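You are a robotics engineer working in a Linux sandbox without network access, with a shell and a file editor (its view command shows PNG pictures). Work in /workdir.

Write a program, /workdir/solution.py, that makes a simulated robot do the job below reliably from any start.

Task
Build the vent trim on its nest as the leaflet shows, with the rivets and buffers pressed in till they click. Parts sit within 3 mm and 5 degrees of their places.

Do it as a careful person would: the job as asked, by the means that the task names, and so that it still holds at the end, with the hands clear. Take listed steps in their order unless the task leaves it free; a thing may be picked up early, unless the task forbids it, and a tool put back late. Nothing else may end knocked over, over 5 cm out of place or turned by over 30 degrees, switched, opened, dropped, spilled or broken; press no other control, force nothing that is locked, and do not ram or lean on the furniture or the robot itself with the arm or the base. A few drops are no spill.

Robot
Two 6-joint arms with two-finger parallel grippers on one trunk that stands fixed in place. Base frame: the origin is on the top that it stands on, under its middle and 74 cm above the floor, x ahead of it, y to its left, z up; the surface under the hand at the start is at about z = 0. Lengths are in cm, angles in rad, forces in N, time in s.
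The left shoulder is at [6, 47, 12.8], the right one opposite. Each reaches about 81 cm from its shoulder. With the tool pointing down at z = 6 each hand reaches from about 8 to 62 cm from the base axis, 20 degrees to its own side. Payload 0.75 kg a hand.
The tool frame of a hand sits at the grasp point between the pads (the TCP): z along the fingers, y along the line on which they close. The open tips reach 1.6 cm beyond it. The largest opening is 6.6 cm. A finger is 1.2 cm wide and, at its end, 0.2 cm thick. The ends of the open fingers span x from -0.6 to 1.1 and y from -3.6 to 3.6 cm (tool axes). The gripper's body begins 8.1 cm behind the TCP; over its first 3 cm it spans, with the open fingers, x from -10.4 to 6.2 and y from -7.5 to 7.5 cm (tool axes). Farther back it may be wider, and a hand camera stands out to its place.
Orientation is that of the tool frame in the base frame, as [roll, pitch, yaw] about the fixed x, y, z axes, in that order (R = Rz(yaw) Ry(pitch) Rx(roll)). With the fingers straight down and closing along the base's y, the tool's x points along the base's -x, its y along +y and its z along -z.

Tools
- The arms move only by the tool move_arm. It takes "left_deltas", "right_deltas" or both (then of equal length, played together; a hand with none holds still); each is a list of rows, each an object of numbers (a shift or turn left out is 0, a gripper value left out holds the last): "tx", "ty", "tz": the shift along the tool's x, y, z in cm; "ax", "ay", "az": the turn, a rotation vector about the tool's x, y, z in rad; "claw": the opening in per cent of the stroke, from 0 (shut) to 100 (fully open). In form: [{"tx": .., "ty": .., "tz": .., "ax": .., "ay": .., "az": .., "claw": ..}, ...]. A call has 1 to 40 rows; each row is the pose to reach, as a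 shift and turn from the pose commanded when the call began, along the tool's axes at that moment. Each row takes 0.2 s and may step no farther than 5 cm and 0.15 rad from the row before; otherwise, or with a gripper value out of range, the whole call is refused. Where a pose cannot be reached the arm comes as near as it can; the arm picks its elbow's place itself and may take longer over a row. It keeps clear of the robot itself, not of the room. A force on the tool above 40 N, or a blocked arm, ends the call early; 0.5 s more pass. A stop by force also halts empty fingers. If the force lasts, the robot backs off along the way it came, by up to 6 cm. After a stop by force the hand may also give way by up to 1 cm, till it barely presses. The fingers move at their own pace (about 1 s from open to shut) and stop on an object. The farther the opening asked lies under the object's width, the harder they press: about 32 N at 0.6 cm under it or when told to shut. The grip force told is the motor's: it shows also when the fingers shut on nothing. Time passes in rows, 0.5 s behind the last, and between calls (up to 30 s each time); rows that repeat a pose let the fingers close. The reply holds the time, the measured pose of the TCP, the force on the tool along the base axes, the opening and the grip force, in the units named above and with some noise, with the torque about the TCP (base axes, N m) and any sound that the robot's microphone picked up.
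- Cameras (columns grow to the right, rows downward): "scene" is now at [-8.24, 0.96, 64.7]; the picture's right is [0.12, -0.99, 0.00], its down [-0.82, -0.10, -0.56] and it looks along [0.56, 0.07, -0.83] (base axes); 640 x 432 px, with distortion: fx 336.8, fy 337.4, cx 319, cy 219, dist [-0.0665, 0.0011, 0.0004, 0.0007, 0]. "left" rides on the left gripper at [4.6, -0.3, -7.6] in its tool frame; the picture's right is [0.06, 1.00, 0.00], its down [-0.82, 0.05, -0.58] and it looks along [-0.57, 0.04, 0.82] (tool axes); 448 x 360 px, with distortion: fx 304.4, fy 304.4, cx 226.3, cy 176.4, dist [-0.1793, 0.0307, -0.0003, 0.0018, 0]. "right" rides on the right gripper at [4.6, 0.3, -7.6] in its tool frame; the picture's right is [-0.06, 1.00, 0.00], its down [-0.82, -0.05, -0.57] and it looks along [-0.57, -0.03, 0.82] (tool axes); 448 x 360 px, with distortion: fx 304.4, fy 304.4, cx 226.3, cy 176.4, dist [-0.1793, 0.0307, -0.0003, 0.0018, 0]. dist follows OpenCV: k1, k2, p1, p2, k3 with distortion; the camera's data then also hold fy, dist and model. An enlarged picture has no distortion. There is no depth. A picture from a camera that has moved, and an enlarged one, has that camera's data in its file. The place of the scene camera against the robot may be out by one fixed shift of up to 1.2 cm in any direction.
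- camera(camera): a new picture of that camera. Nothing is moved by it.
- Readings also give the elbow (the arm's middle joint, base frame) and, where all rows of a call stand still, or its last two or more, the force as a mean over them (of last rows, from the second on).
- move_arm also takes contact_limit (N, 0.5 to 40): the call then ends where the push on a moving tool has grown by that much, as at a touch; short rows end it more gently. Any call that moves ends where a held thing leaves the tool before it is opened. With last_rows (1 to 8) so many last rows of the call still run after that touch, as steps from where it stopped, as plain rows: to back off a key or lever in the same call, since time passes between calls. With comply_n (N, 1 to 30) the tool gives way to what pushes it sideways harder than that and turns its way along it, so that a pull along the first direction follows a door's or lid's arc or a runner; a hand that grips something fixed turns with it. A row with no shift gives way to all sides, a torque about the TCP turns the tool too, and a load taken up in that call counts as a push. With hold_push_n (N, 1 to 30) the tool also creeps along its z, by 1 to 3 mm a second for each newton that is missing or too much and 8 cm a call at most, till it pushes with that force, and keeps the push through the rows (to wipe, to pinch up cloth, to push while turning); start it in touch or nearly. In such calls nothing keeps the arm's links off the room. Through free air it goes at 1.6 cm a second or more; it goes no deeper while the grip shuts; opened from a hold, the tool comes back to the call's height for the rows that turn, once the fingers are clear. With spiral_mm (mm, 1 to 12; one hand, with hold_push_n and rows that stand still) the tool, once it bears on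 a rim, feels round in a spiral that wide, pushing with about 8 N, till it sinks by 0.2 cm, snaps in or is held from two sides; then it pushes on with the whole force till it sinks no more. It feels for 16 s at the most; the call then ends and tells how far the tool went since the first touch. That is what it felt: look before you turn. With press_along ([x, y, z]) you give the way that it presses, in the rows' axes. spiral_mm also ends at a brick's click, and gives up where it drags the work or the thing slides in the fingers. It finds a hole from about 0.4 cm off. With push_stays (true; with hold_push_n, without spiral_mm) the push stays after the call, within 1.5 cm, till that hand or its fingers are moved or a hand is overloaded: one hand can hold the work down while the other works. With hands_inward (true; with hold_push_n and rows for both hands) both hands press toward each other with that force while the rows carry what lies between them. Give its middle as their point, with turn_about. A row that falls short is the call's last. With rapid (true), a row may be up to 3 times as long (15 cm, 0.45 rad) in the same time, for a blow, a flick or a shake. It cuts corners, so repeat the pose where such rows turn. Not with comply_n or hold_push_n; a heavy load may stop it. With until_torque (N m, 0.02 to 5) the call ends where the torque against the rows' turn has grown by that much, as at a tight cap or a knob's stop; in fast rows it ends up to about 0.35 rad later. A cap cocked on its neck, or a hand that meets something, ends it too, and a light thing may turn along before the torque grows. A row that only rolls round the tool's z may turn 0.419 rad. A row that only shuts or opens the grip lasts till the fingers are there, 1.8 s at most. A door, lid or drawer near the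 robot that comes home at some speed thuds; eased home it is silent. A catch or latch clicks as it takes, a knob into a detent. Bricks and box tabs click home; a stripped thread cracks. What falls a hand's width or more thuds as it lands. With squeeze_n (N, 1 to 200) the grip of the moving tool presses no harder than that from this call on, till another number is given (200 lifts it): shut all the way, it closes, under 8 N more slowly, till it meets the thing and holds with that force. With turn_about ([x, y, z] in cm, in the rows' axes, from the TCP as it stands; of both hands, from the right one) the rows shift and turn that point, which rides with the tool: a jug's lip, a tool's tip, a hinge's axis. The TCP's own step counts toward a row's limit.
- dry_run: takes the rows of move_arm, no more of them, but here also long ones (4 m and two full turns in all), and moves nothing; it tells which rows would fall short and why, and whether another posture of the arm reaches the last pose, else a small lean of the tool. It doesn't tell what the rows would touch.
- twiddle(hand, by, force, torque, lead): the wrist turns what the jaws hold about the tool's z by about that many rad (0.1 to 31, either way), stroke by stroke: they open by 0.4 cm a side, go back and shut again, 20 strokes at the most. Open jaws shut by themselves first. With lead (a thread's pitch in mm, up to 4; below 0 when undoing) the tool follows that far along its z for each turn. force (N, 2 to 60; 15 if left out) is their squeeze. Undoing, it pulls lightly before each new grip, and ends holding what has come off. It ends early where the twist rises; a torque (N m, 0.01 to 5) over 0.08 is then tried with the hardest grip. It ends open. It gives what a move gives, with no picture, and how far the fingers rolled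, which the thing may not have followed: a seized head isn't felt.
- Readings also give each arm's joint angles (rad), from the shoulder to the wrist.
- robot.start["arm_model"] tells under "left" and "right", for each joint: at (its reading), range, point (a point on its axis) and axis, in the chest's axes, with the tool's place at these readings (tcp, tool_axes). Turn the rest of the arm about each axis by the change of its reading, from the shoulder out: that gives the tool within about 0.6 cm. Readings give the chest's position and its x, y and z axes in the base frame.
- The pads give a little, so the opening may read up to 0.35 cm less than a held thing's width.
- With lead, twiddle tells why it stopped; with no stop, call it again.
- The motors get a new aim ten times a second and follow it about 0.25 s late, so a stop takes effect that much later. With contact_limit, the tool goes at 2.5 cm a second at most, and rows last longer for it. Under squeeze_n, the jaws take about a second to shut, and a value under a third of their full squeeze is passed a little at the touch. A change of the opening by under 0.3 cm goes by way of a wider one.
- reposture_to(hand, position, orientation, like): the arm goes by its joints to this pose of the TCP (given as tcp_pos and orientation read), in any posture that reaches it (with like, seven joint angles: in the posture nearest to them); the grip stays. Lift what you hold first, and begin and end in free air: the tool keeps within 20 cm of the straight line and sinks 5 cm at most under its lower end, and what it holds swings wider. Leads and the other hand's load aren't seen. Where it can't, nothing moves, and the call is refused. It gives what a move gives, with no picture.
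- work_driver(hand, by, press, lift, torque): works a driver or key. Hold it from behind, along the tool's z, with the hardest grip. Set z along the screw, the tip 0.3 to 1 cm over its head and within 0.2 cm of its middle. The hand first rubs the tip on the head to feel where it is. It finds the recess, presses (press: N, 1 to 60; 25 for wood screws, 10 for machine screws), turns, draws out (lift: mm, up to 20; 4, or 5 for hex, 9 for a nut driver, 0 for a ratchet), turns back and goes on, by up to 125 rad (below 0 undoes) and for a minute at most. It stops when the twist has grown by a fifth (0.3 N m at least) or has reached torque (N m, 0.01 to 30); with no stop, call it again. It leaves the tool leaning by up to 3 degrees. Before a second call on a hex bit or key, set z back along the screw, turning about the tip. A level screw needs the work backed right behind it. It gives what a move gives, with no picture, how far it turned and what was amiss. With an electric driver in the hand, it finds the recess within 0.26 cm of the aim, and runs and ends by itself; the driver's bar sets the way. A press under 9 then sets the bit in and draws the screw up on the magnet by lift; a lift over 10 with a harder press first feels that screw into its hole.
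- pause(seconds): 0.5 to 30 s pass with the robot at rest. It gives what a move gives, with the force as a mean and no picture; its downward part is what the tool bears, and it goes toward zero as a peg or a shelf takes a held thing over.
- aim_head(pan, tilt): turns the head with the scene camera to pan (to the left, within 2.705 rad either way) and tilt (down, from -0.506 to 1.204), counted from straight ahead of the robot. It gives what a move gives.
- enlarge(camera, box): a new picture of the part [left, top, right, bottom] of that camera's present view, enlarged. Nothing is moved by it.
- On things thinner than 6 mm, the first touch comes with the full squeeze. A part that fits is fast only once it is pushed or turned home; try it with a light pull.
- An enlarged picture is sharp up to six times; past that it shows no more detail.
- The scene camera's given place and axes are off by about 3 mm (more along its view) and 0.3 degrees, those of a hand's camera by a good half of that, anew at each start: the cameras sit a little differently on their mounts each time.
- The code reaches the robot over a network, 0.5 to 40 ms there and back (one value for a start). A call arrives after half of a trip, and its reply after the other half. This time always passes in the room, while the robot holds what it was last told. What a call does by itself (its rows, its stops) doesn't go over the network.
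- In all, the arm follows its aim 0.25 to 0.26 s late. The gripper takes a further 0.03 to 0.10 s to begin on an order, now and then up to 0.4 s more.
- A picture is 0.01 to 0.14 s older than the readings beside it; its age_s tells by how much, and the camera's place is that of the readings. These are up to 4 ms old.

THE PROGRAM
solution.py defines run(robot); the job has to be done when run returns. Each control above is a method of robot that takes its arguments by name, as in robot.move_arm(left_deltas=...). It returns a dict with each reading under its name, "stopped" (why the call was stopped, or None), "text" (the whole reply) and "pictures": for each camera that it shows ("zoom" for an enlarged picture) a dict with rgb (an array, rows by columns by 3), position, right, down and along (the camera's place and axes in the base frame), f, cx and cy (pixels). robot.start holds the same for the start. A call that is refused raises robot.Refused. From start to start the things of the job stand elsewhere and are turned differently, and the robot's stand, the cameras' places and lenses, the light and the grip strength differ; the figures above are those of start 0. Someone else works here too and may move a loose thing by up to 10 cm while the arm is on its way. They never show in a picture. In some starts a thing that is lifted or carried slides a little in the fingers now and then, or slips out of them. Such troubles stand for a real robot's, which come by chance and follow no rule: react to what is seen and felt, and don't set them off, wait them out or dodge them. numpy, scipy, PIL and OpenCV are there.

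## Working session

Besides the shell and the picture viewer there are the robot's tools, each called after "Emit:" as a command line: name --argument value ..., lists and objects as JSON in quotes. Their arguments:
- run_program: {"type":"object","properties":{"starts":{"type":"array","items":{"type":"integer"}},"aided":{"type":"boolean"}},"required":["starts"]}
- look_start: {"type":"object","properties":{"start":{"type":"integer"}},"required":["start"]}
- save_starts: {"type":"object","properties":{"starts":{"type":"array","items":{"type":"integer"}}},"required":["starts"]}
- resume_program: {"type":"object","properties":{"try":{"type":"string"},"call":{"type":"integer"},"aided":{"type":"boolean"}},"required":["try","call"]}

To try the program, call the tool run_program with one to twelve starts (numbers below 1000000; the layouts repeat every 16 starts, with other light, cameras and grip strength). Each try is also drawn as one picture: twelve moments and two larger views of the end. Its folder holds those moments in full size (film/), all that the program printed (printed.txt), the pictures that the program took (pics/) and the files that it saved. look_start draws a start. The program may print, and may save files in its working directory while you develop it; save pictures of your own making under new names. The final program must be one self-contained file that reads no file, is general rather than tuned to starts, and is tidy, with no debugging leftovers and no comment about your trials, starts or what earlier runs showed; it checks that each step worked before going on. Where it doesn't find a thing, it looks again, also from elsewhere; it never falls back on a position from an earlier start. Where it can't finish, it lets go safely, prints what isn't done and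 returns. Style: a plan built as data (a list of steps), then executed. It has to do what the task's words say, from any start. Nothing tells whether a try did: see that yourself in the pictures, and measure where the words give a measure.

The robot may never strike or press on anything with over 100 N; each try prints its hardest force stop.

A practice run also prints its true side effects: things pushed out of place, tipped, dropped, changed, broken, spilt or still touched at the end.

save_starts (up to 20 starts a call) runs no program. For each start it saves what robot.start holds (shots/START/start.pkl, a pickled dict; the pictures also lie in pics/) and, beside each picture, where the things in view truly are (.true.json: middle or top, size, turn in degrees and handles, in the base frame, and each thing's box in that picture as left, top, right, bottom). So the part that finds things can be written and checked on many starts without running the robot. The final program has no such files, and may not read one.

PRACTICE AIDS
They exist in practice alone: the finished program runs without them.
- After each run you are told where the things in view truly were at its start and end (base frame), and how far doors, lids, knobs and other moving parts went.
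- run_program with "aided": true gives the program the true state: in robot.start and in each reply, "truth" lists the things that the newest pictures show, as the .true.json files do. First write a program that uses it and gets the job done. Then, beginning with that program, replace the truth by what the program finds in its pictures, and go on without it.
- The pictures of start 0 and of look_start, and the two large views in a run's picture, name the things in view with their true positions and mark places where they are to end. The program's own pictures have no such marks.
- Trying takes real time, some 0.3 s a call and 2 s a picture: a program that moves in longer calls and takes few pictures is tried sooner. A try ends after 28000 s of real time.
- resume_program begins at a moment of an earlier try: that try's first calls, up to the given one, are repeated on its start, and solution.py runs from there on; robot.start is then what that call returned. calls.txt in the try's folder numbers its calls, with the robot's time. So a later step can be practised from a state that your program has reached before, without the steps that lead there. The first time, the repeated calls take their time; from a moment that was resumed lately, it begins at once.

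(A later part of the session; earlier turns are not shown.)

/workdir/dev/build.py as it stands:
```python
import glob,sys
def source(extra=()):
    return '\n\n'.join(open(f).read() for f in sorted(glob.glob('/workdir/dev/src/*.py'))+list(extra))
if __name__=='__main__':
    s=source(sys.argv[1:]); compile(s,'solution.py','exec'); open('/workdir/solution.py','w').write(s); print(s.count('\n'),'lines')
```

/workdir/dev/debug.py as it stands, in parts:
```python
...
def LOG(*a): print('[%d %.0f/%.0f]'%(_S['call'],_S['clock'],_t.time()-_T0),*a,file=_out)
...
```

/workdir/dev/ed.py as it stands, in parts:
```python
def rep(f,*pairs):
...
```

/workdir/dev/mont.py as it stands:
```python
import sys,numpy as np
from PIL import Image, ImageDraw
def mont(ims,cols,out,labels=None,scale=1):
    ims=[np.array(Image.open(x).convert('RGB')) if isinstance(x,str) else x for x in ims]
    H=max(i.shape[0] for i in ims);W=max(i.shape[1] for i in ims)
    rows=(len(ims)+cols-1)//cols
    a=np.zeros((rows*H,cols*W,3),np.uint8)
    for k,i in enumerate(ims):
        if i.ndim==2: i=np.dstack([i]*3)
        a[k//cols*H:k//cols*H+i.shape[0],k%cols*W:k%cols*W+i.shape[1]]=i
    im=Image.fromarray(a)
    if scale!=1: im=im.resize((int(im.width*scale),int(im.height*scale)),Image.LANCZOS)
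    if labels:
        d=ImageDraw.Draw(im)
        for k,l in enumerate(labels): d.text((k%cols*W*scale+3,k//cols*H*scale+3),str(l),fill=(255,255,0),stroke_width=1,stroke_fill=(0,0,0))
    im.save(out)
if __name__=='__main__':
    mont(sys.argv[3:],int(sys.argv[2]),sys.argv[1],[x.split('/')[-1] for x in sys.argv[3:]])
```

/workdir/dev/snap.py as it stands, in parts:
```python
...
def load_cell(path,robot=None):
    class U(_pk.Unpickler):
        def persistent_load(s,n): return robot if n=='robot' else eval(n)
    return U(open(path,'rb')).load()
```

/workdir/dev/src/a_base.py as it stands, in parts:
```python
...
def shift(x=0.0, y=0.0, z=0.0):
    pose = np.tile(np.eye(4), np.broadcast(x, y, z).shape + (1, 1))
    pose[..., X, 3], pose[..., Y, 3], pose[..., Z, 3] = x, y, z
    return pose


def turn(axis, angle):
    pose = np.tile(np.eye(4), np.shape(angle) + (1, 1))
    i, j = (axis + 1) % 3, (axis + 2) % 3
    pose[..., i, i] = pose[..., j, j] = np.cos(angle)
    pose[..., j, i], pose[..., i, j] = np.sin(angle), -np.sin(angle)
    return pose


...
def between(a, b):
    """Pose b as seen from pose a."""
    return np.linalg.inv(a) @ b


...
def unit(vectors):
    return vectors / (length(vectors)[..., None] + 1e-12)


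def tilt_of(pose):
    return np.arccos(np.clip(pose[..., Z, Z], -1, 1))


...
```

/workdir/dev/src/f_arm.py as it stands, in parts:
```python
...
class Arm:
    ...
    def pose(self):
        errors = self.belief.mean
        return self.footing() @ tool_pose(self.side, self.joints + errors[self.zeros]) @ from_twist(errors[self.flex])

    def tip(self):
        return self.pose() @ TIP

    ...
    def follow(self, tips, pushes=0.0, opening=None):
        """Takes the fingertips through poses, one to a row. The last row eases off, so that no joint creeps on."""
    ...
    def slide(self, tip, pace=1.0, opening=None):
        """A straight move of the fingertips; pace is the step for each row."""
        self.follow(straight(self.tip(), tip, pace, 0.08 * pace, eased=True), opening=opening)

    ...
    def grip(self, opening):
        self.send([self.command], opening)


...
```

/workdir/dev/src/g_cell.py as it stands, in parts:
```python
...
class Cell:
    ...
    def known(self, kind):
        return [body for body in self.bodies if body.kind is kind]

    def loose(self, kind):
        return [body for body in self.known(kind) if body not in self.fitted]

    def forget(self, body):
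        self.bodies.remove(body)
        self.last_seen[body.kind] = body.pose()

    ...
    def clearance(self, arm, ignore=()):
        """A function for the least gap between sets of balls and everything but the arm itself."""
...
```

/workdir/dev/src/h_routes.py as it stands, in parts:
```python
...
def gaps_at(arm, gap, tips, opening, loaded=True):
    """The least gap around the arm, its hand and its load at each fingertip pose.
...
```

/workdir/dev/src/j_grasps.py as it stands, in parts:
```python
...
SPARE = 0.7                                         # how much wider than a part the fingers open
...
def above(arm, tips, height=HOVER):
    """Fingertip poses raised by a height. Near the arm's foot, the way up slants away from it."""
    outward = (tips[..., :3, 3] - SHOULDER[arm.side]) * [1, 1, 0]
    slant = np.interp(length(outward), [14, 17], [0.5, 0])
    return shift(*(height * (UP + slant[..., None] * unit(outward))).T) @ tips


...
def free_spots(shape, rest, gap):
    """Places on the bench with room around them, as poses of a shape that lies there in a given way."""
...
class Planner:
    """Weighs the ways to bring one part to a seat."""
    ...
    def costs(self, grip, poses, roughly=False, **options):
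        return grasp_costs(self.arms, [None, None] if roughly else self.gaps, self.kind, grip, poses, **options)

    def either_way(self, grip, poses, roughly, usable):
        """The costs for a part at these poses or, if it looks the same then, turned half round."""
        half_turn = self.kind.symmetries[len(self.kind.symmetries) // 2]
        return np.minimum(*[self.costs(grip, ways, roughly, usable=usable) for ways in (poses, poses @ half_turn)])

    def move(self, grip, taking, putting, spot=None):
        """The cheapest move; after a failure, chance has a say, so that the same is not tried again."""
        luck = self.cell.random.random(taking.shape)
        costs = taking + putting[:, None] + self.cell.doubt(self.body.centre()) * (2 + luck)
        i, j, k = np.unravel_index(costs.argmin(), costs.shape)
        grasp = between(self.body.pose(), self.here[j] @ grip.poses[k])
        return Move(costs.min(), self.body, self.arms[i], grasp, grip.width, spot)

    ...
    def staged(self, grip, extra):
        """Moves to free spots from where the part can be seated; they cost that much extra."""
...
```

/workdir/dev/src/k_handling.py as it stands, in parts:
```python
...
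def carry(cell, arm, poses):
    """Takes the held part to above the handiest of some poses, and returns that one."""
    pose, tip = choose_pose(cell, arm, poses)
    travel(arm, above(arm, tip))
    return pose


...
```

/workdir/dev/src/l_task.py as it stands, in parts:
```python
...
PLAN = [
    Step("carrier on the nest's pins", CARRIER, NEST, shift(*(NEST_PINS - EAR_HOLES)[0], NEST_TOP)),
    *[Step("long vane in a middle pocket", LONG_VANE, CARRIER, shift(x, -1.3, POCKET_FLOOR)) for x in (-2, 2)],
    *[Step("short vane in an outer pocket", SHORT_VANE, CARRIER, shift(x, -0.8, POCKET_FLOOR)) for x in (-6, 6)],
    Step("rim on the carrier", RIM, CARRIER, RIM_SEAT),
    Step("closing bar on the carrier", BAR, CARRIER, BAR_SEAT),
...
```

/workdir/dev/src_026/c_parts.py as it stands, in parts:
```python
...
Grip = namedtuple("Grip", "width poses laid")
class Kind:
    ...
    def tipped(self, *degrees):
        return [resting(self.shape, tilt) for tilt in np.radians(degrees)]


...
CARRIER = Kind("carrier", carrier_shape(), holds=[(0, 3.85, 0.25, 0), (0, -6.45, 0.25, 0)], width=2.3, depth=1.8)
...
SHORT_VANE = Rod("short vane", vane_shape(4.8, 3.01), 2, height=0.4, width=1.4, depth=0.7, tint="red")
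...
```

```bash
cd /workdir/dev; export OMP_NUM_THREADS=1 OPENBLAS_NUM_THREADS=1; cat snap.py; cat > /tmp/q1.py <<'E'
from lib import *
for n in (301,374,468,543):
    cell=load_cell('/workdir/runs/033_start198/snap/%d.pkl'%n)
    b=cell.loose(SHORT_VANE); print(n,[(x.pose()[:3,3],np.degrees(tilt_of(x.pose()))) for x in b])
    seat=cell.known(CARRIER)[0].pose()@PLAN[4].seat
    p=Planner(cell,b[0],seat)
    print(' seating',p.seating.min(1))
    for g in SHORT_VANE.grips:
        t=p.costs(g,p.here); print(' taking',t.min((1,2)),np.isfinite(t).sum((1,2)))
        spots=free_spots(p.kind.shape,p.kind.rests[0],p.gaps[0]); laid=between(p.kind.rests[0],g.laid)
        put=p.either_way(g,spots@laid,True,(True,True)); print('  spots',len(spots),'put finite',np.isfinite(put).any(2).sum(1), put.min())
        print('  moves',[round(m.cost,1) for m in p.staged(g,0)])
E
python3 /tmp/q1.py 2>&1 || PYTHONPATH=. python3 /tmp/q1.py
```

```text
import pickle as _pk
def save_cell(cell,path):
    names={id(v):n for n,v in globals().items() if isinstance(v,(Kind,Frame)) and n.isupper() or n in('Cell','Arm','Body','Belief','Picture','Patch')}
    names.update({id(v.shape):n+'.shape' for n,v in globals().items() if isinstance(v,Kind) and n.isupper()}); names[id(cell.robot)]='robot'
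    class P(_pk.Pickler):
        def persistent_id(s,o): return names.get(id(o))
    with open(path,'wb') as f: P(f).dump(cell)
def load_cell(path,robot=None):
    class U(_pk.Unpickler):
        def persistent_load(s,n): return robot if n=='robot' else eval(n)
    return U(open(path,'rb')).load()
Traceback (most recent call last):
  File "/tmp/q1.py", line 1, in <module>
    from lib import *
ModuleNotFoundError: No module named 'lib'Traceback (most recent call last):
  File "/tmp/q1.py", line 1, in <module>
    from lib import *
  File "/workdir/dev/lib.py", line 3, in <module>
    for _f in sorted(glob.glob('/workdir/dev/src/*.py')): exec(compile(open(_f).read(),_f,'exec'))
                                                          ~~~~^^^^^^^^^^^^^^^^^^^^^^^^^^^^^^^^^^^^
  File "/workdir/dev/src/a_base.py", line 12, in <module>
    import cv2
ModuleNotFoundError: No module named 'cv2'
```

```bash
cd /workdir/dev; cat src/g_cell.py | sed -n 95,244p; sed -n 60,159p src/f_arm.py
```

```text
        self.lenses = {camera: Picture(data) for camera, data in robot.start["pictures"].items()}
        self.scene_errors = self.belief.add([0.7] * 3 + [0.005] * 3)
        self.arms = {side: Arm(self, side) for side in SHOULDER}
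        self.spare = Body(self.belief)

    def act(self, control, **arguments):
        try:
            reply = getattr(self.robot, control)(**arguments)
        except self.robot.Refused as refusal:
            raise Trouble(str(refusal)) from refusal
        for arm in self.arms.values():
            arm.read(reply)
        self.heard += reply["text"]
        return reply

    def known(self, kind):
        return [body for body in self.bodies if body.kind is kind]

    def loose(self, kind):
        return [body for body in self.known(kind) if body not in self.fitted]

    def forget(self, body):
        self.bodies.remove(body)
        self.last_seen[body.kind] = body.pose()

    def doubt(self, point):
        return sum(length(place - point) < 1 for place in self.failures)

    def remember(self):
        return self.belief.mean.copy(), self.belief.covariance.copy(), [body.anchor for body in self.bodies]

    def recall(self, memory):
        self.belief.mean, self.belief.covariance = memory[0].copy(), memory[1].copy()
        for body, anchor in zip(self.bodies, memory[2]):
            body.anchor = anchor

    def other(self, arm):
        return next(other for other in self.arms.values() if other is not arm)

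    # Looking

    def outlook(self, camera):
        """What a camera would see now, without taking a picture."""
        return View(self, camera, self.lenses[camera])

    def look(self, camera, points=None, margin=1.0):
        """A picture; with points, one enlarged to show those of them that are in view."""
        if points is None:
            return self.view(camera, Picture(self.robot.camera(camera=camera)["pictures"][camera]))
        outlook = self.outlook(camera)
        size = outlook.picture.size
        pixels = outlook.pixels(points).clip(0, size)
        border = margin * outlook.picture.focal[0] / length(points - outlook.pose()[:3, 3]).min()
        share = np.clip(((np.ptp(pixels, axis=0) + 2 * border) / size).max(), 1 / 6, 1)
        if share > 0.85:
            return self.look(camera)
        return self.enlarge(camera, (pixels.min(0) + pixels.max(0)) / 2, share)

    def enlarge(self, camera, centre, share):
        size = self.lenses[camera].size
        corner = np.clip(centre - share * size / 2, 0, size - share * size)
        frame = np.rint(np.r_[corner, corner + share * size]).astype(int).tolist()
        return self.view(camera, Picture(self.robot.enlarge(camera=camera, box=frame)["pictures"]["zoom"]))

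    def view(self, camera, picture):
        """A hand's picture also tells where the arm has crept to since its last reading."""
        view = View(self, camera, picture)
        if view.arm:
            view.arm.joints = joints_for(camera, view.picture.read_pose @ np.linalg.inv(view.arm.camera_seat))
        return view

    def fit(self, view, body):
        """Fits a body to a view. Returns the fit and a function that takes it into the belief."""
        pose, slope = self.belief.relate(view, body)
        spread, camera = self.belief.spread(slope) + JITTER, view.pose()
        fit = fit_shape(view.picture, body.shape, pose, spread, lambda points: view.hidden(apply(camera, points), body))

        def accept():
            self.belief.update(slope, spread, fit)
            body.fold()

        return fit, accept

    def observe(self, view, body):
        fit, accept = self.fit(view, body)
        if fit.support > SEEN and fit.surprise < 30:
            accept()
        return fit

    def judge(self, views, body, leeway):
        """Takes in views of a body that has moved by about the leeway, and sums up their fits."""
        body.loosen(leeway)
        _, _, support, seen, surprise = zip(*[self.observe(view, body) for view in views])
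        return Verdict(np.average(support, weights=np.sqrt(seen) + 1e-9), sum(seen), max(surprise))

    def examine(self, views, body, leeway):
        """Takes in views of a body, which is held to have moved only if that fits them better."""
        before, outcomes = self.remember(), []
        for scale, handicap in ((0, 0.0), (1, 0.04), (3, 0.1)):
            self.recall(before)
            support, _, surprise = self.judge(views, body, scale * np.array(leeway))
            outcomes.append((support - handicap - 0.01 * max(surprise - 10, 0), support, self.remember()))
            if outcomes[-1][0] > WELL_SEEN - handicap or not np.any(leeway):
                break
        _, support, memory = max(outcomes, key=lambda outcome: outcome[0])
        self.recall(memory)
        return support

    def in_sight(self, camera, body):
        """The points of a body's outline that a camera can see."""
        outlook, pose = self.outlook(camera), body.pose()
        outline = body.shape.outline(between(pose, outlook.pose())[:3, 3])[0]
        return outlook.visible(apply(pose, outline[::4]), body)

    def track(self, body, cameras, leeway=STILL, beside=None):
        """Looks at a body with each camera that can see it; returns how well they bore it out, if any could."""
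        views = []
        for camera in cameras:
            points = self.in_sight(camera, body)
            if len(points) >= 10:
                views.append(self.look(camera, points, 1.2 if beside is None else 2.0))
                if beside is not None:
                    self.observe(views[-1], beside)
        return self.examine(views, body, leeway) if views else None

    # Keeping clear

    def clearance(self, arm, ignore=()):
        """A function for the least gap between sets of balls and everything but the arm itself."""
        things = [body for body in self.bodies if body.kind is not LEAFLET and body not in (arm.held, *ignore)]
        cloud = np.concatenate([apply(body.pose(), body.shape.cloud) for body in things])
        tree = cKDTree(cloud, balanced_tree=False)
        other = self.other(arm)
        others = STAND_BALLS if other in ignore else np.r_[STAND_BALLS, other.balls() + [0, 0, 0, 2.0]]
        bench = np.linalg.inv(self.known(NEST)[0].pose())
        boards = [body.shape.planes[0] @ np.linalg.inv(body.pose()) for body in self.known(LEAFLET)]

        def gap(balls):
            if len(balls) > 100:
                return np.concatenate([gap(some) for some in np.array_split(balls, 1 + len(balls) // 100)])
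            centres, radii = balls[..., :3].reshape(-1, 3), balls[..., 3].ravel()
            distance = np.minimum(centres[:, Z], BENCH[X] - apply(bench, centres)[:, X])
            distance = np.minimum(distance, (cdist(centres, others[:, :3]) - others[:, 3]).min(1))
            for planes in boards:
                distance = np.minimum(distance, (centres @ planes[:, :3].T + planes[:, 3]).max(1) - 0.3)
            low = centres[:, Z] - radii < cloud[:, Z].max() + 1.5
            distance[low] = np.minimum(distance[low], tree.query(centres[low], eps=0.1, distance_upper_bound=6)[0])
            return (distance - radii).reshape(balls.shape[:-1]).min(-1)

        return gap
        return shoulder @ from_twist(np.r_[self.belief.mean[self.base], 0]) @ np.linalg.inv(shoulder)

    def pose(self):
        errors = self.belief.mean
        return self.footing() @ tool_pose(self.side, self.joints + errors[self.zeros]) @ from_twist(errors[self.flex])

    def tip(self):
        return self.pose() @ TIP

    def joints_at(self, tips):
        """The joint readings at which the fingertips truly have these poses."""
        errors = self.belief.mean
        poses = between(self.footing(), tips) @ np.linalg.inv(from_twist(errors[self.flex]) @ TIP)
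        return joints_for(self.side, poses) - errors[self.zeros]

    def link_balls(self, joints):
        frames = joint_frames(self.side, joints)
        upper = np.array([(ELBOW_OFFSET * share ** 3, 0, UPPER_ARM * share, 4.2) for share in (0.7, 0.85, 1)])
        fore = np.array([(0, 0, FOREARM * share, 4.0) for share in np.arange(1, 7) / 7])
        return np.concatenate([moved_balls(frames[1], upper), moved_balls(frames[2], fore)], -2)

    def balls(self):
        hand = moved_balls(self.pose(), np.r_[HAND_BALLS, finger_balls(round(self.width, 1))[::3]])
        return np.r_[self.link_balls(self.joints), hand]

    def aim(self, joints, trend=0.0, push=0.0):
        """The pose to command so that joints which move this way stop at these angles, pushing down so hard."""
        torque = gravity_torque(self.side, joints)
        if push:
            true = joints + self.belief.mean[self.zeros]
            torque += push * tool_jacobian(self.side, true, (tool_pose(self.side, true) @ TIP)[:3, 3])[Z]
        lag = trend * (self.friction + FRICTION_BY_LOAD * np.abs(torque))
        return tool_pose(self.side, joints + lag + self.sag - COMPLIANCE * torque)

    def send(self, commands, opening=None):
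        for first in range(0, len(commands), 40):
            batch = commands[first:first + 40]
            rows = [dict(zip(("tx", "ty", "tz", "ax", "ay", "az"), to_twist(between(self.command, pose)).tolist()))
                    for pose in batch]
            if opening is not None:
                rows[0]["claw"] = float(np.clip(100 * opening / STROKE, 0, 100))
            reply = self.cell.act("move_arm", **{self.side + "_deltas": rows})
            self.command = batch[-1]
            if reply["stopped"] or "out of reach" in reply["text"]:
                self.command = self.aim(self.joints)
                self.synchronise()
                raise Trouble(reply["stopped"] or "the arm fell short")

    def follow(self, tips, pushes=0.0, opening=None):
        """Takes the fingertips through poses, one to a row. The last row eases off, so that no joint creeps on."""
        commands, last, trend = [self.command], self.joints, np.zeros(6)
        for joints, push in zip(self.joints_at(tips), np.broadcast_to(pushes, len(tips))):
            if np.isnan(joints).any():
                raise Trouble("a pose is out of reach")
            trend, last = np.clip(trend + (joints - last) / 1e-3, -1, 1), joints
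            commands += list(straight(commands[-1], self.aim(joints, trend, push), 4.8, 0.14))
        travelled = length(tips[-1, :3, 3] - self.tip()[:3, 3]) / 15 + length(last - self.joints)
        self.belief.fade(self.flex, np.exp(-travelled ** 2), FLEX)
        self.send([*commands[1:], commands[-1], self.aim(last, 0.0, push)], opening)
        if not np.any(pushes):
            short = np.clip(last - self.joints, -0.006, 0.006) * (np.abs(trend) == 1)
            self.friction, self.sag = self.friction + 0.08 * trend * short, self.sag + 0.2 * short

    def slide(self, tip, pace=1.0, opening=None):
        """A straight move of the fingertips; pace is the step for each row."""
        self.follow(straight(self.tip(), tip, pace, 0.08 * pace, eased=True), opening=opening)

    def settle(self, tip, within=0.12):
        """A straight move, repeated until the fingertips are truly there."""
        for _ in range(4):
            self.slide(tip)
            if length(between(self.tip(), tip)[:3, 3]) < within:
                break

    def synchronise(self):
        """Rows count from the commanded pose, which is not told; a move to a given pose makes it known."""
        self.sag = np.zeros(6)
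        pose = self.aim(self.joints)
        angles = np.array([np.arctan2(pose[Z, Y], pose[Z, Z]), -np.arcsin(pose[Z, X]), heading(pose[:, X])])
        with suppress(Trouble):
            self.cell.act("reposture_to", hand=self.side, position=pose[:3, 3].tolist(),
                          orientation=angles.tolist(), like=self.posture)
            self.command = pose

    def grip(self, opening):
        self.send([self.command], opening)


def straight(start, end, step, turn_step, eased=False):
    """Poses from start (left out) to end."""
    twist = to_twist(between(start, end))
    count = int(max(length(twist[:3]) / step, length(twist[3:]) / turn_step) + 1)
    shares = ease(count) if eased else np.arange(1, count + 1) / count
    return np.array([start @ from_twist(twist * share) for share in shares])


def ease(count):
    """Shares of a way, for at least count steps, that begin and end gently."""
    steps = np.r_[0.3, np.ones(max(count - 1, 0)), 0.5, 0.2]
    return np.cumsum(steps) / steps.sum()
```

```bash
cd /workdir/dev; export OMP_NUM_THREADS=1 OPENBLAS_NUM_THREADS=1; cp /tmp/q1.py q1.py; python3 q1.py; cat inject.py exp.py; cat exp_snap.txt; grep -l "tilt 37.0" ../runs/*/out.txt
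```

```text
301 [(array([24.631,  8.187,  0.763]), np.float64(89.65995402884927))]
 seating [0.508 0.229]
 taking [inf inf] [0 0]
  spots 1148 put finite [795 648] 0.12529253157880654
  moves []
 taking [0.24  0.371] [28 17]
  spots 1148 put finite [593 483] 0.9177561074264092
  moves [np.float64(8.7), np.float64(8.8), np.float64(8.8), np.float64(8.8), np.float64(8.8)]
 taking [inf inf] [0 0]
  spots 1148 put finite [0 0] inf
  moves []
374 [(array([11.368, -7.819, -0.158]), np.float64(24.491492697985283))]
 seating [0.51  0.229]
 taking [inf inf] [0 0]
  spots 1152 put finite [796 653] 0.12527115589845142
  moves []
 taking [inf inf] [0 0]
  spots 1152 put finite [591 490] 0.9178443205542713
  moves []
 taking [inf inf] [0 0]
  spots 1152 put finite [0 0] inf
  moves []
468 []

_START=int(_os.getcwd().split('start')[-1]); _RNG=np.random.default_rng(_START); _CAP=3300
_DROPS={96:{LONG_VANE:2,RIM:2,BAR:2},97:{LONG_VANE:3,SHORT_VANE:3}}.get(_START,{})
@_wrap(globals(),'carry')
def _(old,cell,arm,poses):
    k=arm.held.kind
    if _DROPS.get(k,0) and _S.get('row',0)<2 and _RNG.random()<(.6 if k is RIVET else .9):
        _DROPS[k]-=1; _S['row']=_S.get('row',0)+1; _S['drop']=(arm,_RNG.uniform(.55,.97) if _RNG.random()<.65 else _RNG.uniform(.1,.55))
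    try: return old(cell,arm,poses)
    finally: _S.pop('drop',None)
@_wrap(globals(),'carry_out')
def _(old,cell,step):
    _S['row']=0; ok=old(cell,step)
    if not ok: LOG('STEP FAILED',step.what)
    return ok
print=lambda *a,_p=print,**k: _p(*a,**k) if k or 'CRASH' in a else None
_SNAP=open('/workdir/dev/exp_snap.txt').read().strip()
def circ2(kind,inward,k,r):
    heights=np.r_[np.linspace(kind.depth+.4,kind.depth-.35,19),np.arange(kind.depth-.45,0,-.15),0,0]
    rows=np.arange(len(heights))
    c=r*np.interp(rows,[6,16,20],[0,1,0])*np.exp(1.1j*rows)+k*inward*np.interp(heights,[0,kind.depth-.45,kind.depth],[0,.45,0])
    return shift(c.real,c.imag,heights)
def circ3(kind,inward,k,r):
    rows=np.arange(38); d=kind.depth
    heights=np.interp(rows,[0,8,28,36],[d+.4,d-.1,d-.35,0])
    c=r*np.interp(rows,[5,24,30],[0,1,0])*np.exp(.9j*rows)+k*inward*np.interp(heights,[0,d-.45,d],[0,.45,0])
    return shift(c.real,c.imag,heights)
_real=seat_part
def seat_part(cell,arm,base,seat):
    seat0=seat
    body,kind=arm.held,arm.held.kind; rng=np.random.default_rng(1)
    seat=between(base.pose(),carry(cell,arm,release_poses(kind,base.pose()@seat)))
    take_aim(cell,arm,base); inward=np.exp(1j*heading(apply(np.linalg.inv(base.pose()@seat),SHOULDER[arm.side])[0]))
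    for rep in range(8):
      for f,k,r in ((circ2,0,.12),(circ2,.7,.12),(circ3,.7,.18)):
            off=np.array([(0,0),(0,0),(0,0),(0,0),(.1,0),(-.1,0),(0,.1),(0,-.1)][rep]); 
            way=seat@shift(*off)@f(kind,inward,k,r)
            arm.slide(tip_for(cell,arm,base.pose()@way[0]))
            hold=between(base.pose()@seat,tip_for(cell,arm,base.pose()@seat))
            arm.follow(base.pose()@way@hold,np.r_[np.zeros(len(way)-2),2.,2.])
            body.loosen(GRIPPED); take_aim(cell,arm,base); S=base.pose()@seat
            LOG('RES',kind.name[-3:],f.__name__,k,off,np.array(misfit(body,S)),'hold',to_twist(hold)[:3])
            arm.slide(shift(z=kind.depth+.5)@arm.tip(),.5)
    if kind is RIM: return _real(cell,arm,base,seat0)
    raise SystemExit
def run(robot):
    try:
        cell=load_cell(_SNAP,_Robot(robot))
        for _ in range(3): advance(cell,PLAN[len(cell.fitted)-1])
    except SystemExit: pass
    except BaseException: print(_tb.format_exc()[-900:])
/workdir/runs/031_start179/snap/298.pkl
../runs/022_start81/out.txt
../runs/022_start95/out.txt
../runs/023_start96/out.txt
../runs/033_start198/out.txtTraceback (most recent call last):
  File "/workdir/dev/q1.py", line 6, in <module>
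    p=Planner(cell,b[0],seat)
                   ~^^^
IndexError: list index out of range
```

```bash
cd /workdir; awk -F'[[ ]' '$2>=396 && $2<=560' runs/033_start198/out.txt | grep "MAKE_OUT\|ADOPT\|TROUBLE\|patch\|overview\|== plan" | cut -c1-150 | head -70; for r in 022_start81 022_start95 023_start96; do echo $r; grep -A45 "VIA.*tilt 37.0" runs/$r/out.txt | grep "plan\|examined" | cut -c1-170 | grep -A1 "plan\|tilt 3[0-9]$" | head -20; done
```

```text
[406 738/1291]   patch [56.46  9.49] w 113.8 []
[407 738/1305]   patch [  0.9 -36.8] w 19.7 []
[408 738/1320]   patch [28.54 45.85] w 8.1 []
[409 738/1329]   patch [  9.64 -35.82] w 6.6 []
[410 738/1336]   patch [15.38 20.2 ] w 5.7 []
[411 738/1338]   patch [  6.6  -24.09] w 5.6 []
[412 738/1342]   patch [4.92 5.83] w 5.4 []
[413 738/1343]   patch [ 60.6  -54.42] w 5.3 []
[414 738/1344]   patch [-4.46 62.03] w 4.8 []
[415 738/1345]   patch [ 16.02 -36.31] w 4.8 []
[416 738/1346]   patch [ 18.08 -38.45] w 4.5 []
[417 738/1347]   patch [ 49.27 -49.55] w 4.0 []
[418 738/1348]   patch [  5.47 -16.74] w 3.8 []
[419 738/1356]   patch [49.33 -1.26] w 3.8 []
[420 738/1358]   patch [  6.78 -29.53] w 3.5 []
[421 738/1359]   patch [50.56 28.04] w 2.8 []
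[422 738/1360]   patch [71.07 47.12] w 2.7 []
[423 738/1361]   patch [ -4.64 -22.23] w 2.3 []
[424 738/1362]   patch [59.19 57.35] w 1.9 []
[425 738/1363]   patch [ 59.85 -14.02] w 1.9 []
[426 738/1363]   patch [-4.76 13.65] w 1.8 []
[427 738/1364]   patch [ 61.31 -27.7 ] w 1.7 []
[428 738/1365]   patch [ 13.92 -38.3 ] w 1.7 []
[429 738/1366]   patch [ 74.35 -16.39] w 1.6 []
[430 738/1367]   patch [55.66 31.88] w 1.4 []
[431 738/1368]   patch [39.66 58.56] w 1.4 []
[432 738/1369]   patch [55.07 57.43] w 1.3 []
[433 738/1370]   patch [ 51.97 -30.64] w 1.3 []
[434 738/1371]   patch [3.65 8.25] w 1.3 []
[435 738/1372]   patch [53.6   6.41] w 1.3 []
[445 738/1387]   patch [27.35  1.66] w 16.3 []
[445 738/1400] == plan short vane cost 14.9 right w 1.5 lean -0 at [11.72 -8.1   0.84] tilt 104.5 yaw 148.9 VIA [ 15.62 -12.     0.4 ] tilt 37.0 yaw 0
[468 836/1441] TROUBLE the short vane is not where it should be
[472 844/1479]   ADOPT short vane ['r', 's'] 0.75 [ 16.88 -11.77   1.4 ] tilt 175.1 yaw -177.8 | err [-0.89  0.73 -0.14] tilt 180
[472 844/1479]   MAKE_OUT short vane [ 16.84 -12.83   0.  ] 4.0 found
[472 844/1486] TROUBLE no hand can bring the short vane to its place
[472 844/1493] TROUBLE no hand can bring the short vane to its place
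[476 869/1512]   ADOPT short vane ['r', 's'] 0.76 [ 16.89 -11.78   1.39] tilt 175.1 yaw -177.9 | err [-0.88  0.72 -0.14] tilt 180
[476 869/1512]   MAKE_OUT short vane [ 16.88 -11.77   0.  ] 4.0 found
[480 877/1553]   ADOPT short vane ['r', 's'] 0.74 [ 16.95 -11.81   1.64] tilt 162.1 yaw -179.7 | err [-0.98  0.69  0.13] tilt 180
[480 877/1553]   MAKE_OUT short vane [ 16.88 -11.77   0.  ] 9.0 found
[480 877/1553] == overview
[504 900/1612]   patch [56.48  9.43] w 113.1 []
[505 900/1629]   patch [  0.68 -36.92] w 21.6 []
[506 900/1645]   patch [ 16.53 -38.46] w 7.2 []
[507 900/1660]   patch [4.26 6.95] w 6.2 []
[508 900/1666]   patch [15.4  20.28] w 5.9 []
[509 900/1667]   patch [ 60.49 -54.46] w 5.9 []
[510 900/1668]   patch [ 15.92 -36.29] w 5.5 []
[511 900/1669]   patch [  6.65 -24.09] w 5.3 []
[512 900/1670]   patch [  8.82 -36.07] w 4.8 []
[513 900/1671]   patch [ 49.47 -49.47] w 4.6 []
[514 900/1672]   patch [  6.55 -29.55] w 4.3 []
[515 900/1673]   patch [-4.61 62.04] w 3.7 []
[516 900/1673]   patch [29.94 45.46] w 3.7 []
[517 900/1674]   patch [  5.52 -16.74] w 3.7 []
[518 900/1679]   patch [ 58.13 -14.73] w 2.9 []
[519 900/1681]   patch [70.7  47.02] w 2.6 []
[520 900/1682]   patch [ -4.64 -22.24] w 2.5 []
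[521 900/1683]   patch [49.37 -1.61] w 2.5 []
[522 900/1685]   patch [58.27 57.83] w 2.4 []
[523 900/1686]   patch [-0.94  6.13] w 2.3 []
[524 900/1687]   patch [50.7  28.04] w 2.3 []
[525 900/1689]   patch [55.65 31.88] w 2.2 []
[526 900/1691]   patch [ 61.27 -27.69] w 2.2 []
[527 900/1692]   patch [ 15.39 -15.78] w 2.1 []
[528 900/1694]   patch [ -3.41 -20.05] w 2.1 []
[529 900/1695]   patch [27.04 46.44] w 2.0 []
[530 900/1696]   patch [ 45.78 -16.48] w 1.8 []
[531 900/1697]   patch [50.26 62.18] w 1.7 []
022_start81
022_start95
023_start96
[384 655/1022] == plan long vane cost 11.7 left w 1.5 lean 0 at [19.49  4.52  0.78] tilt 89.3 yaw -60.1 VIA [16.19  8.33  0.4 ] tilt 37.0 yaw -120.0
[387 668/1028]   examined long vane 0.78 [19.48  4.53  0.78] tilt 89.3 yaw -60.0 | err [-0.55 -0.01  0.09] tilt 90
--
[399 688/1044]   examined long vane 0.79 [16.33  8.42  3.99] tilt 37.1 yaw -121.0 | err [-0.6  -0.06  0.08] tilt 38
[406 696/1052]   examined long vane 0.71 [16.3   8.71  0.01] tilt 0.0 yaw -120.2 | err [-0.5   0.01 -0.05] tilt 0
[406 696/1052] == plan long vane cost 0.6 left w 1.4 lean 5 at [16.3   8.71  0.01] tilt 0.0 yaw -120.2 
[409 705/1058]   examined long vane 0.83 [16.31  8.71  0.01] tilt 0.0 yaw -120.1 | err [-0.49  0.01 -0.05] tilt 0
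```

```bash
cd /workdir/dev; cp -r src src_033; cat ed.py; cat debug.py | cut -c1-260
```

```text
def rep(f,*pairs):
    p='/workdir/dev/'+(f if '.py' in f else __import__('glob').glob('/workdir/dev/src/%s_*.py'%f)[0][13:]); s=open(p).read()
    for a,b in zip(pairs[::2],pairs[1::2]):
        if isinstance(a,tuple):
            i=s.index(a[0]); j=s.index(a[1],i+1) if a[1] else len(s); s=s[:i]+b+s[j:]
        else:
            assert s.count(a)==1,(s.count(a),a); s=s.replace(a,b)
    open(p,'w').write(s)
# ---- development logging (not part of the final program)
import pickle as _pk, time as _t, os as _os, traceback as _tb
np.set_printoptions(precision=2, suppress=True, linewidth=220)
cv2.setNumThreads(1)
try:
    import ctypes as _ct
        for _n in ('scipy_openblas_set_num_threads64_','scipy_openblas_set_num_threads','openblas_set_num_threads'):
            try: getattr(_ct.CDLL(_l),_n)(1)
            except Exception: pass
except Exception: pass
_out=open('out.txt','w',buffering=1); _T0=_t.time(); _os.makedirs('ov',exist_ok=True)
_S=dict(call=0,clock=0,truth={},moves=[],fits=[],n=0,wait=0)
_CAP=3600
def LOG(*a): print('[%d %.0f/%.0f]'%(_S['call'],_S['clock'],_t.time()-_T0),*a,file=_out)
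class _Robot:
    def __init__(s,r): s._r=r; s.start=r.start; s.Refused=r.Refused
    def __getattr__(s,n):
        f=getattr(s._r,n)
        def g(**k):
            if _t.time()-_T0>_CAP or _S['call']>1800: raise SystemError('cap')
            drop=n=='move_arm' and _S.pop('drop',None)
            if drop:
                rows=k[drop[0].side+'_deltas']; i=int(drop[1]*len(rows)); rows[i]['claw']=100*(drop[0].width+1.5)/6.6; del rows[i+3:]; LOG('INJECT',drop[0].held.kind.name,'%.2f'%drop[1])
            _S['call']+=1; t=_t.time(); r=f(**k); r=dict(r,stopped='injected drop') if drop else r; _S['wait']+=_t.time()-t; _S['clock']=r.get('clock',_S['clock'])
            if 'truth' in r: _S['truth']=r['truth']
            for p in r.get('pictures',{}).values(): p['call']=_S['call']
            if 'left_tcp_pos' in r:
                _S['last']=r
                extra=[l for l in r['text'].split('\n') if l and not l.startswith(('clock','left_','right_','chest','head pan','left joints allow','right joints allow','truth'))]
                if extra: LOG('   TEXT',' | '.join(extra)[:400])
            return r
        return g
def _wrap(owner,name):
    def deco(f):
        old=owner[name] if isinstance(owner,dict) else getattr(owner,name)
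        new=lambda *a,**k: f(old,*a,**k)
        if isinstance(owner,dict): owner[name]=new
        else: setattr(owner,name,new)
    return deco
@_wrap(Picture,'__init__')
def _(old,s,d): old(s,d); s.call=d.get('call',0); s.data={k:v for k,v in d.items() if k!='rgb'}
def _desc(T): return '%s tilt %.1f yaw %.1f'%(T[:3,3],np.degrees(tilt_of(T)),np.degrees(heading(T[:3,2] if tilt_of(T)>.3 else T[:3,0])))
def _truth(body):
    c=apply(body.pose(),(body.shape.low+body.shape.high)/2)[0]
    ts=[t for t in _S['truth'] if t['name'].endswith(body.kind.name)]
    if not ts: return ''
    t=min(ts,key=lambda t:length(c-t['centre'])); return '| err %s tilt %s'%(c-t['centre'],t['tilt'])
@_wrap(Cell,'fit')
def _(old,s,view,body):
    if body is s.spare: return old(s,view,body)
    fit,accept=old(s,view,body); cam=view.pose(); T=between(cam,body.pose()); kind=body.kind
    def save(tag):
        hid=lambda p:view.hidden(apply(cam,p),body); im=(255*(view.picture.rgb/255)**.6).astype('u1')
        for P,col in ((T,(255,0,255)),(T@from_twist(fit.twist),(0,255,0))):
            c=Contour(view.picture,kind.shape,P,hid); u=np.rint(c.pixels).astype(int); im[u[:,1],u[:,0]]=col
        cv2.putText(im,'%d %s %s %.2f %s'%(view.picture.call,view.camera,kind.name,fit.support,tag),(3,im.shape[0]-6),0,.5,(255,255,0),1)
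        cv2.imwrite('ov/%04d_%s_%s%s.jpg'%(view.picture.call,view.camera,kind.name.split()[-1],tag),im[...,::-1],[1,92])
    _S['lastfit']=save
    def acc():
        save(''); before=body.pose(); accept()
        _S['fits'].append(dict(call=view.picture.call,cam=view.camera,data=view.picture.data,kind=kind.name,T=T,fit=tuple(fit),W=body.pose(),C=view.pose(),arms={h:(a.pose(),a.width) for h,a in s.arms.items()},others=[(b.kind.name,b.pose()) for b in s.bodies if
        LOG('   see %s %s%d sup %.2f seen %.0f chi %.1f'%(view.camera[0],kind.name,body.index[0]//6-8,fit.support,fit.seen,fit.surprise),'d',before[:3,:3]@fit.twist[:3],_desc(body.pose()),_truth(body))
    return fit,acc
@_wrap(Cell,'observe')
def _(old,s,view,body,*a,**k):
    fit=old(s,view,body,*a,**k)
    if fit.support<=SEEN and fit.seen and body is not s.spare: _S['lastfit']('_MISS'); LOG('   MISS',view.camera,body.kind.name,'sup %.2f seen %.0f'%(fit.support,fit.seen),_truth(body))
    return fit
@_wrap(Cell,'examine')
def _(old,s,views,body,*a):
    r=old(s,views,body,*a); LOG('  examined %s %.2f'%(body.kind.name,r),_desc(body.pose()),_truth(body)); return r
@_wrap(Arm,'synchronise')
def _(old,s):
    t,c,g=s.tip(),_S['clock'],s.sag; old(s); LOG('   sync',s.side[0],'moved',s.tip()[:3,3]-t[:3,3],'%.1fs'%(_S['clock']-c),'sag',(g*1e3).round())
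@_wrap(Arm,'follow')
def _(old,s,tips,*a,**k):
    q0=s.joints
    try: old(s,tips,*a,**k)
    finally:
        _S['moves'].append(dict(call=_S['call'],side=s.side,q0=q0,q=s.joints,want=s.joints_at(tips[-1]),cmd=s.command,friction=s.friction,sag=s.sag,a=a,k=k,held=s.held and s.held.kind.name))
        LOG('  move',s.side[0],len(tips),'to',tips[-1][:3,3],'lean %.0f'%np.degrees(lean_of(tips[-1])),'miss',s.tip()[:3,3]-tips[-1][:3,3],'%.1f mrad'%(1e3*length(to_twist(between(s.tip(),tips[-1]))[3:])),'F',np.array(_S['last'][s.side+'_contact_force']),'w',s
@_wrap(Arm,'grip')
def _(old,s,*a,**k): old(s,*a,**k); LOG('  grip',s.side[0],a,'w',s.width,'F',_S['last'][s.side+'_grip_force'])
@_wrap(Trouble,'__init__')
def _(old,s,*a): old(s,*a); LOG('TROUBLE',*a)
@_wrap(globals(),'identify')
def _(old,cell,camera,kinds,patch,*a):
    n=len(cell.bodies); old(cell,camera,kinds,patch,*a)
    LOG('  patch',patch.points.mean(0)[:2],'w %.1f'%patch.weight,[b.kind.name for b in cell.bodies[n:]])
for _n in ('pick','put_down','seat_part','press','recover','lay_aside','release','calibrate','park','inspect','overview','comb','scan'):
    @_wrap(globals(),_n)
    def _(old,*a,_n=_n,**k):
        if _n!='park': LOG('==',_n)
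        return old(*a,**k)
@_wrap(Cell,'judge')
def _(old,*a): _S['verdict']=old(*a); return _S['verdict']
@_wrap(globals(),'adopt')
def _(old,cell,views,*a):
    b=old(cell,views,*a)
    if b:
        LOG('  ADOPT',b.kind.name,[v.camera[0] for v in views],'%.2f'%_S['verdict'].support,_desc(b.pose()),_truth(b))
        for v in views:
            im=(255*(v.picture.rgb/255)**.6).astype('u1'); u=np.rint(Contour(v.picture,b.shape,between(v.pose(),b.pose())).pixels).astype(int); im[u[:,1],u[:,0]]=(0,255,0)
            cv2.imwrite('ov/%04d_%s_%s_new.jpg'%(v.picture.call,v.camera,b.kind.name.split()[-1]),im[...,::-1],[1,92])
    return b
@_wrap(globals(),'make_out')
def _(old,cell,views,*a):
    _os.makedirs('mo',exist_ok=True); cell.dump=([(v.camera,dict(v.picture.data,rgb=v.picture.rgb.astype('u1'))) for v in views],a,_S['truth']); save_cell(cell,'mo/%d.pkl'%_S['call']); del cell.dump
    n=len(cell.bodies); old(cell,views,*a); LOG('  MAKE_OUT',a[0].name,a[2],a[3],'found' if len(cell.bodies)>n else 'NOTHING')
@_wrap(globals(),'misfit')
def _(old,b,s):
    r=old(b,s)
    if r[0]<2: LOG('  misfit %s %.2f %.2f'%(b.kind.name,*r))
    return r
@_wrap(globals(),'plan_move')
def _(old,*a):
    m=old(*a); g=m.body.pose()@m.grasp
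    LOG('== plan %s cost %.1f %s w %.1f lean %.0f at'%(m.body.kind.name,m.cost,m.arm.side,m.width,np.degrees(lean_of(g))),_desc(m.body.pose()),'' if m.spot is None else 'VIA '+_desc(m.spot)); return m
@_wrap(globals(),'advance')
def _(old,cell,step):
    LOG('=====',step.what); _os.makedirs('snap',exist_ok=True); save_cell(cell,'snap/%d.pkl'%_S['call']); return old(cell,step)
@_wrap(globals(),'run')
def _(old,robot):
    try: old(_Robot(robot))
    except BaseException: LOG(_tb.format_exc()); print("CRASH",_tb.format_exc()[-400:])
    finally: LOG('END wait %.0f'%_S['wait']); _pk.dump({k:_S[k] for k in ('moves','fits')},open('dbg.pkl','wb'))
```

```bash
cd /workdir/dev; export OMP_NUM_THREADS=1 OPENBLAS_NUM_THREADS=1; diff -rq src src_033; python3 - <<'E'
from ed import rep
rep('c','''        for roll, across in ((90, top), (180, width)):
            rolled = shift(z=top / 2) @ turn(Y, -np.radians(roll)) @ shift(z=-top / 2)
            self.grips.append(Grip(across, rolled @ shift(z=0.2) @ self.grips[0].poses, self.tipped(roll - 53)[0]))
''','''        for roll, across, higher in ((90, top, 0.62 - height), (180, width, 0.33)):
            rolled = shift(z=top / 2) @ turn(Y, -np.radians(roll)) @ shift(z=higher - top / 2)
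            self.grips.append(Grip(across, rolled @ self.grips[0].poses, self.tipped(roll - 50)[0]))
''')
rep('k','''def pick(cell, move):''','''def opening_for(cell, move):
    """How wide the fingers come down on a part: wider where nothing stands beside it."""
    gap, tips = cell.clearance(move.arm, [move.body]), (move.body.pose() @ move.grasp)[None]
    narrow, *wide = (gaps_at(move.arm, gap, tips, move.width + count * SPARE)[0] for count in (1, 2, 3))
    return move.width + SPARE * (2 if min(wide) > max(narrow - 0.05, 0.06) else 1)


def pick(cell, move):''',
'1.8), opening=move.width + SPARE)','1.8), opening=opening_for(cell, move))',
'''        arm.slide(arm.tip() @ shift(z=-2), 0.3)
''','''        outward = -unit(arm.tip()[:3, Z] * [1, 1, 0])
        arm.follow(shift(*np.outer(np.r_[0, 0, np.linspace(0, 3, 16)], outward).T) @ arm.tip(), 1.0)
''',
'''    if on_finger:
''','''    if on_finger:                                   # that finger is drawn out along the bench
''')
E
cat > exp2.py <<'E'
_START=int(_os.getcwd().split('start')[-1]); _RNG=np.random.default_rng(_START)
print=lambda *a,_p=print,**k: _p(*a,**k) if k or 'CRASH' in a else None
class _Knocked(Exception): pass
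def seat_part(cell,arm,base,seat):
    # tip the part over on purpose: let it fall from a tilted hand
    body,kind=arm.held,arm.held.kind; deg=_RNG.uniform(60,72); a=np.radians(deg)
    h=max(0,2.9+6.1*np.sin(a)-11.15*np.cos(a)-.8)
    spots=shift(z=h)@free_spots(kind.shape,kind.tipped(deg)[0],cell.clearance(arm))
    spots=spots[(spots[:,0,3]>14)&(_RNG.random(len(spots))<.3)]
    spot=carry(cell,arm,np.r_[spots,spots@kind.symmetries[1]])
    arm.slide(spot@between(body.pose(),arm.tip()))
    arm.grip(arm.width+1.6); arm.held=None; cell.forget(body)
    arm.slide(above(arm,arm.tip())); LOG('KNOCKED',deg); raise _Knocked
def carry_out(cell,step):
    if step.kind is CARRIER: return _carry_out(cell,step)
    while _t.time()-_T0<1300:
        for step in (PLAN[1],PLAN[6]) if _START%2 else (PLAN[3],PLAN[1]):
            for b in cell.loose(step.kind)[1:]: cell.fitted.append(b)
            cell.failures=[]
            try: _carry_out(cell,step); LOG('STEP FAILED'); return False
            except _Knocked: pass
            if _t.time()-_T0>1300: break
    return False
E
sed -i 's/^def seat_part/_carry_out=carry_out; _CAP=1500\ndef seat_part/' exp2.py; python3 build.py snap.py debug.py exp2.py; sed -i 's/(301,374,468,543)/(301,472)/' q1.py; python3 q1.py
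```

```text
2308 lines
301 [(array([24.631,  8.187,  0.763]), np.float64(89.65995402884927))]
 seating [0.508 0.229]
 taking [inf inf] [0 0]
  spots 1148 put finite [795 648] 0.12529253157880654
  moves []
 taking [0.237 0.368] [28 17]
  spots 1148 put finite [726 592] 0.8826777179791048
  moves [np.float64(8.1), np.float64(8.2), np.float64(8.2), np.float64(8.2), np.float64(8.2)]
 taking [inf inf] [0 0]
  spots 1148 put finite [728 592] 0.8829658295014872
  moves []
472 [(array([ 16.877, -11.767,   1.395]), np.float64(175.11509456779336))]
 seating [0.511 0.23 ]
 taking [inf inf] [0 0]
  spots 1150 put finite [794 651] 0.12528759793179375
  moves []
 taking [inf inf] [0 0]
  spots 1150 put finite [725 596] 0.8827703190968176
  moves []
 taking [0.544 0.328] [22 60]
  spots 1150 put finite [725 595] 0.8830584482326017
  moves [np.float64(12.5), np.float64(12.7), np.float64(12.8), np.float64(12.6), np.float64(12.6)]
```

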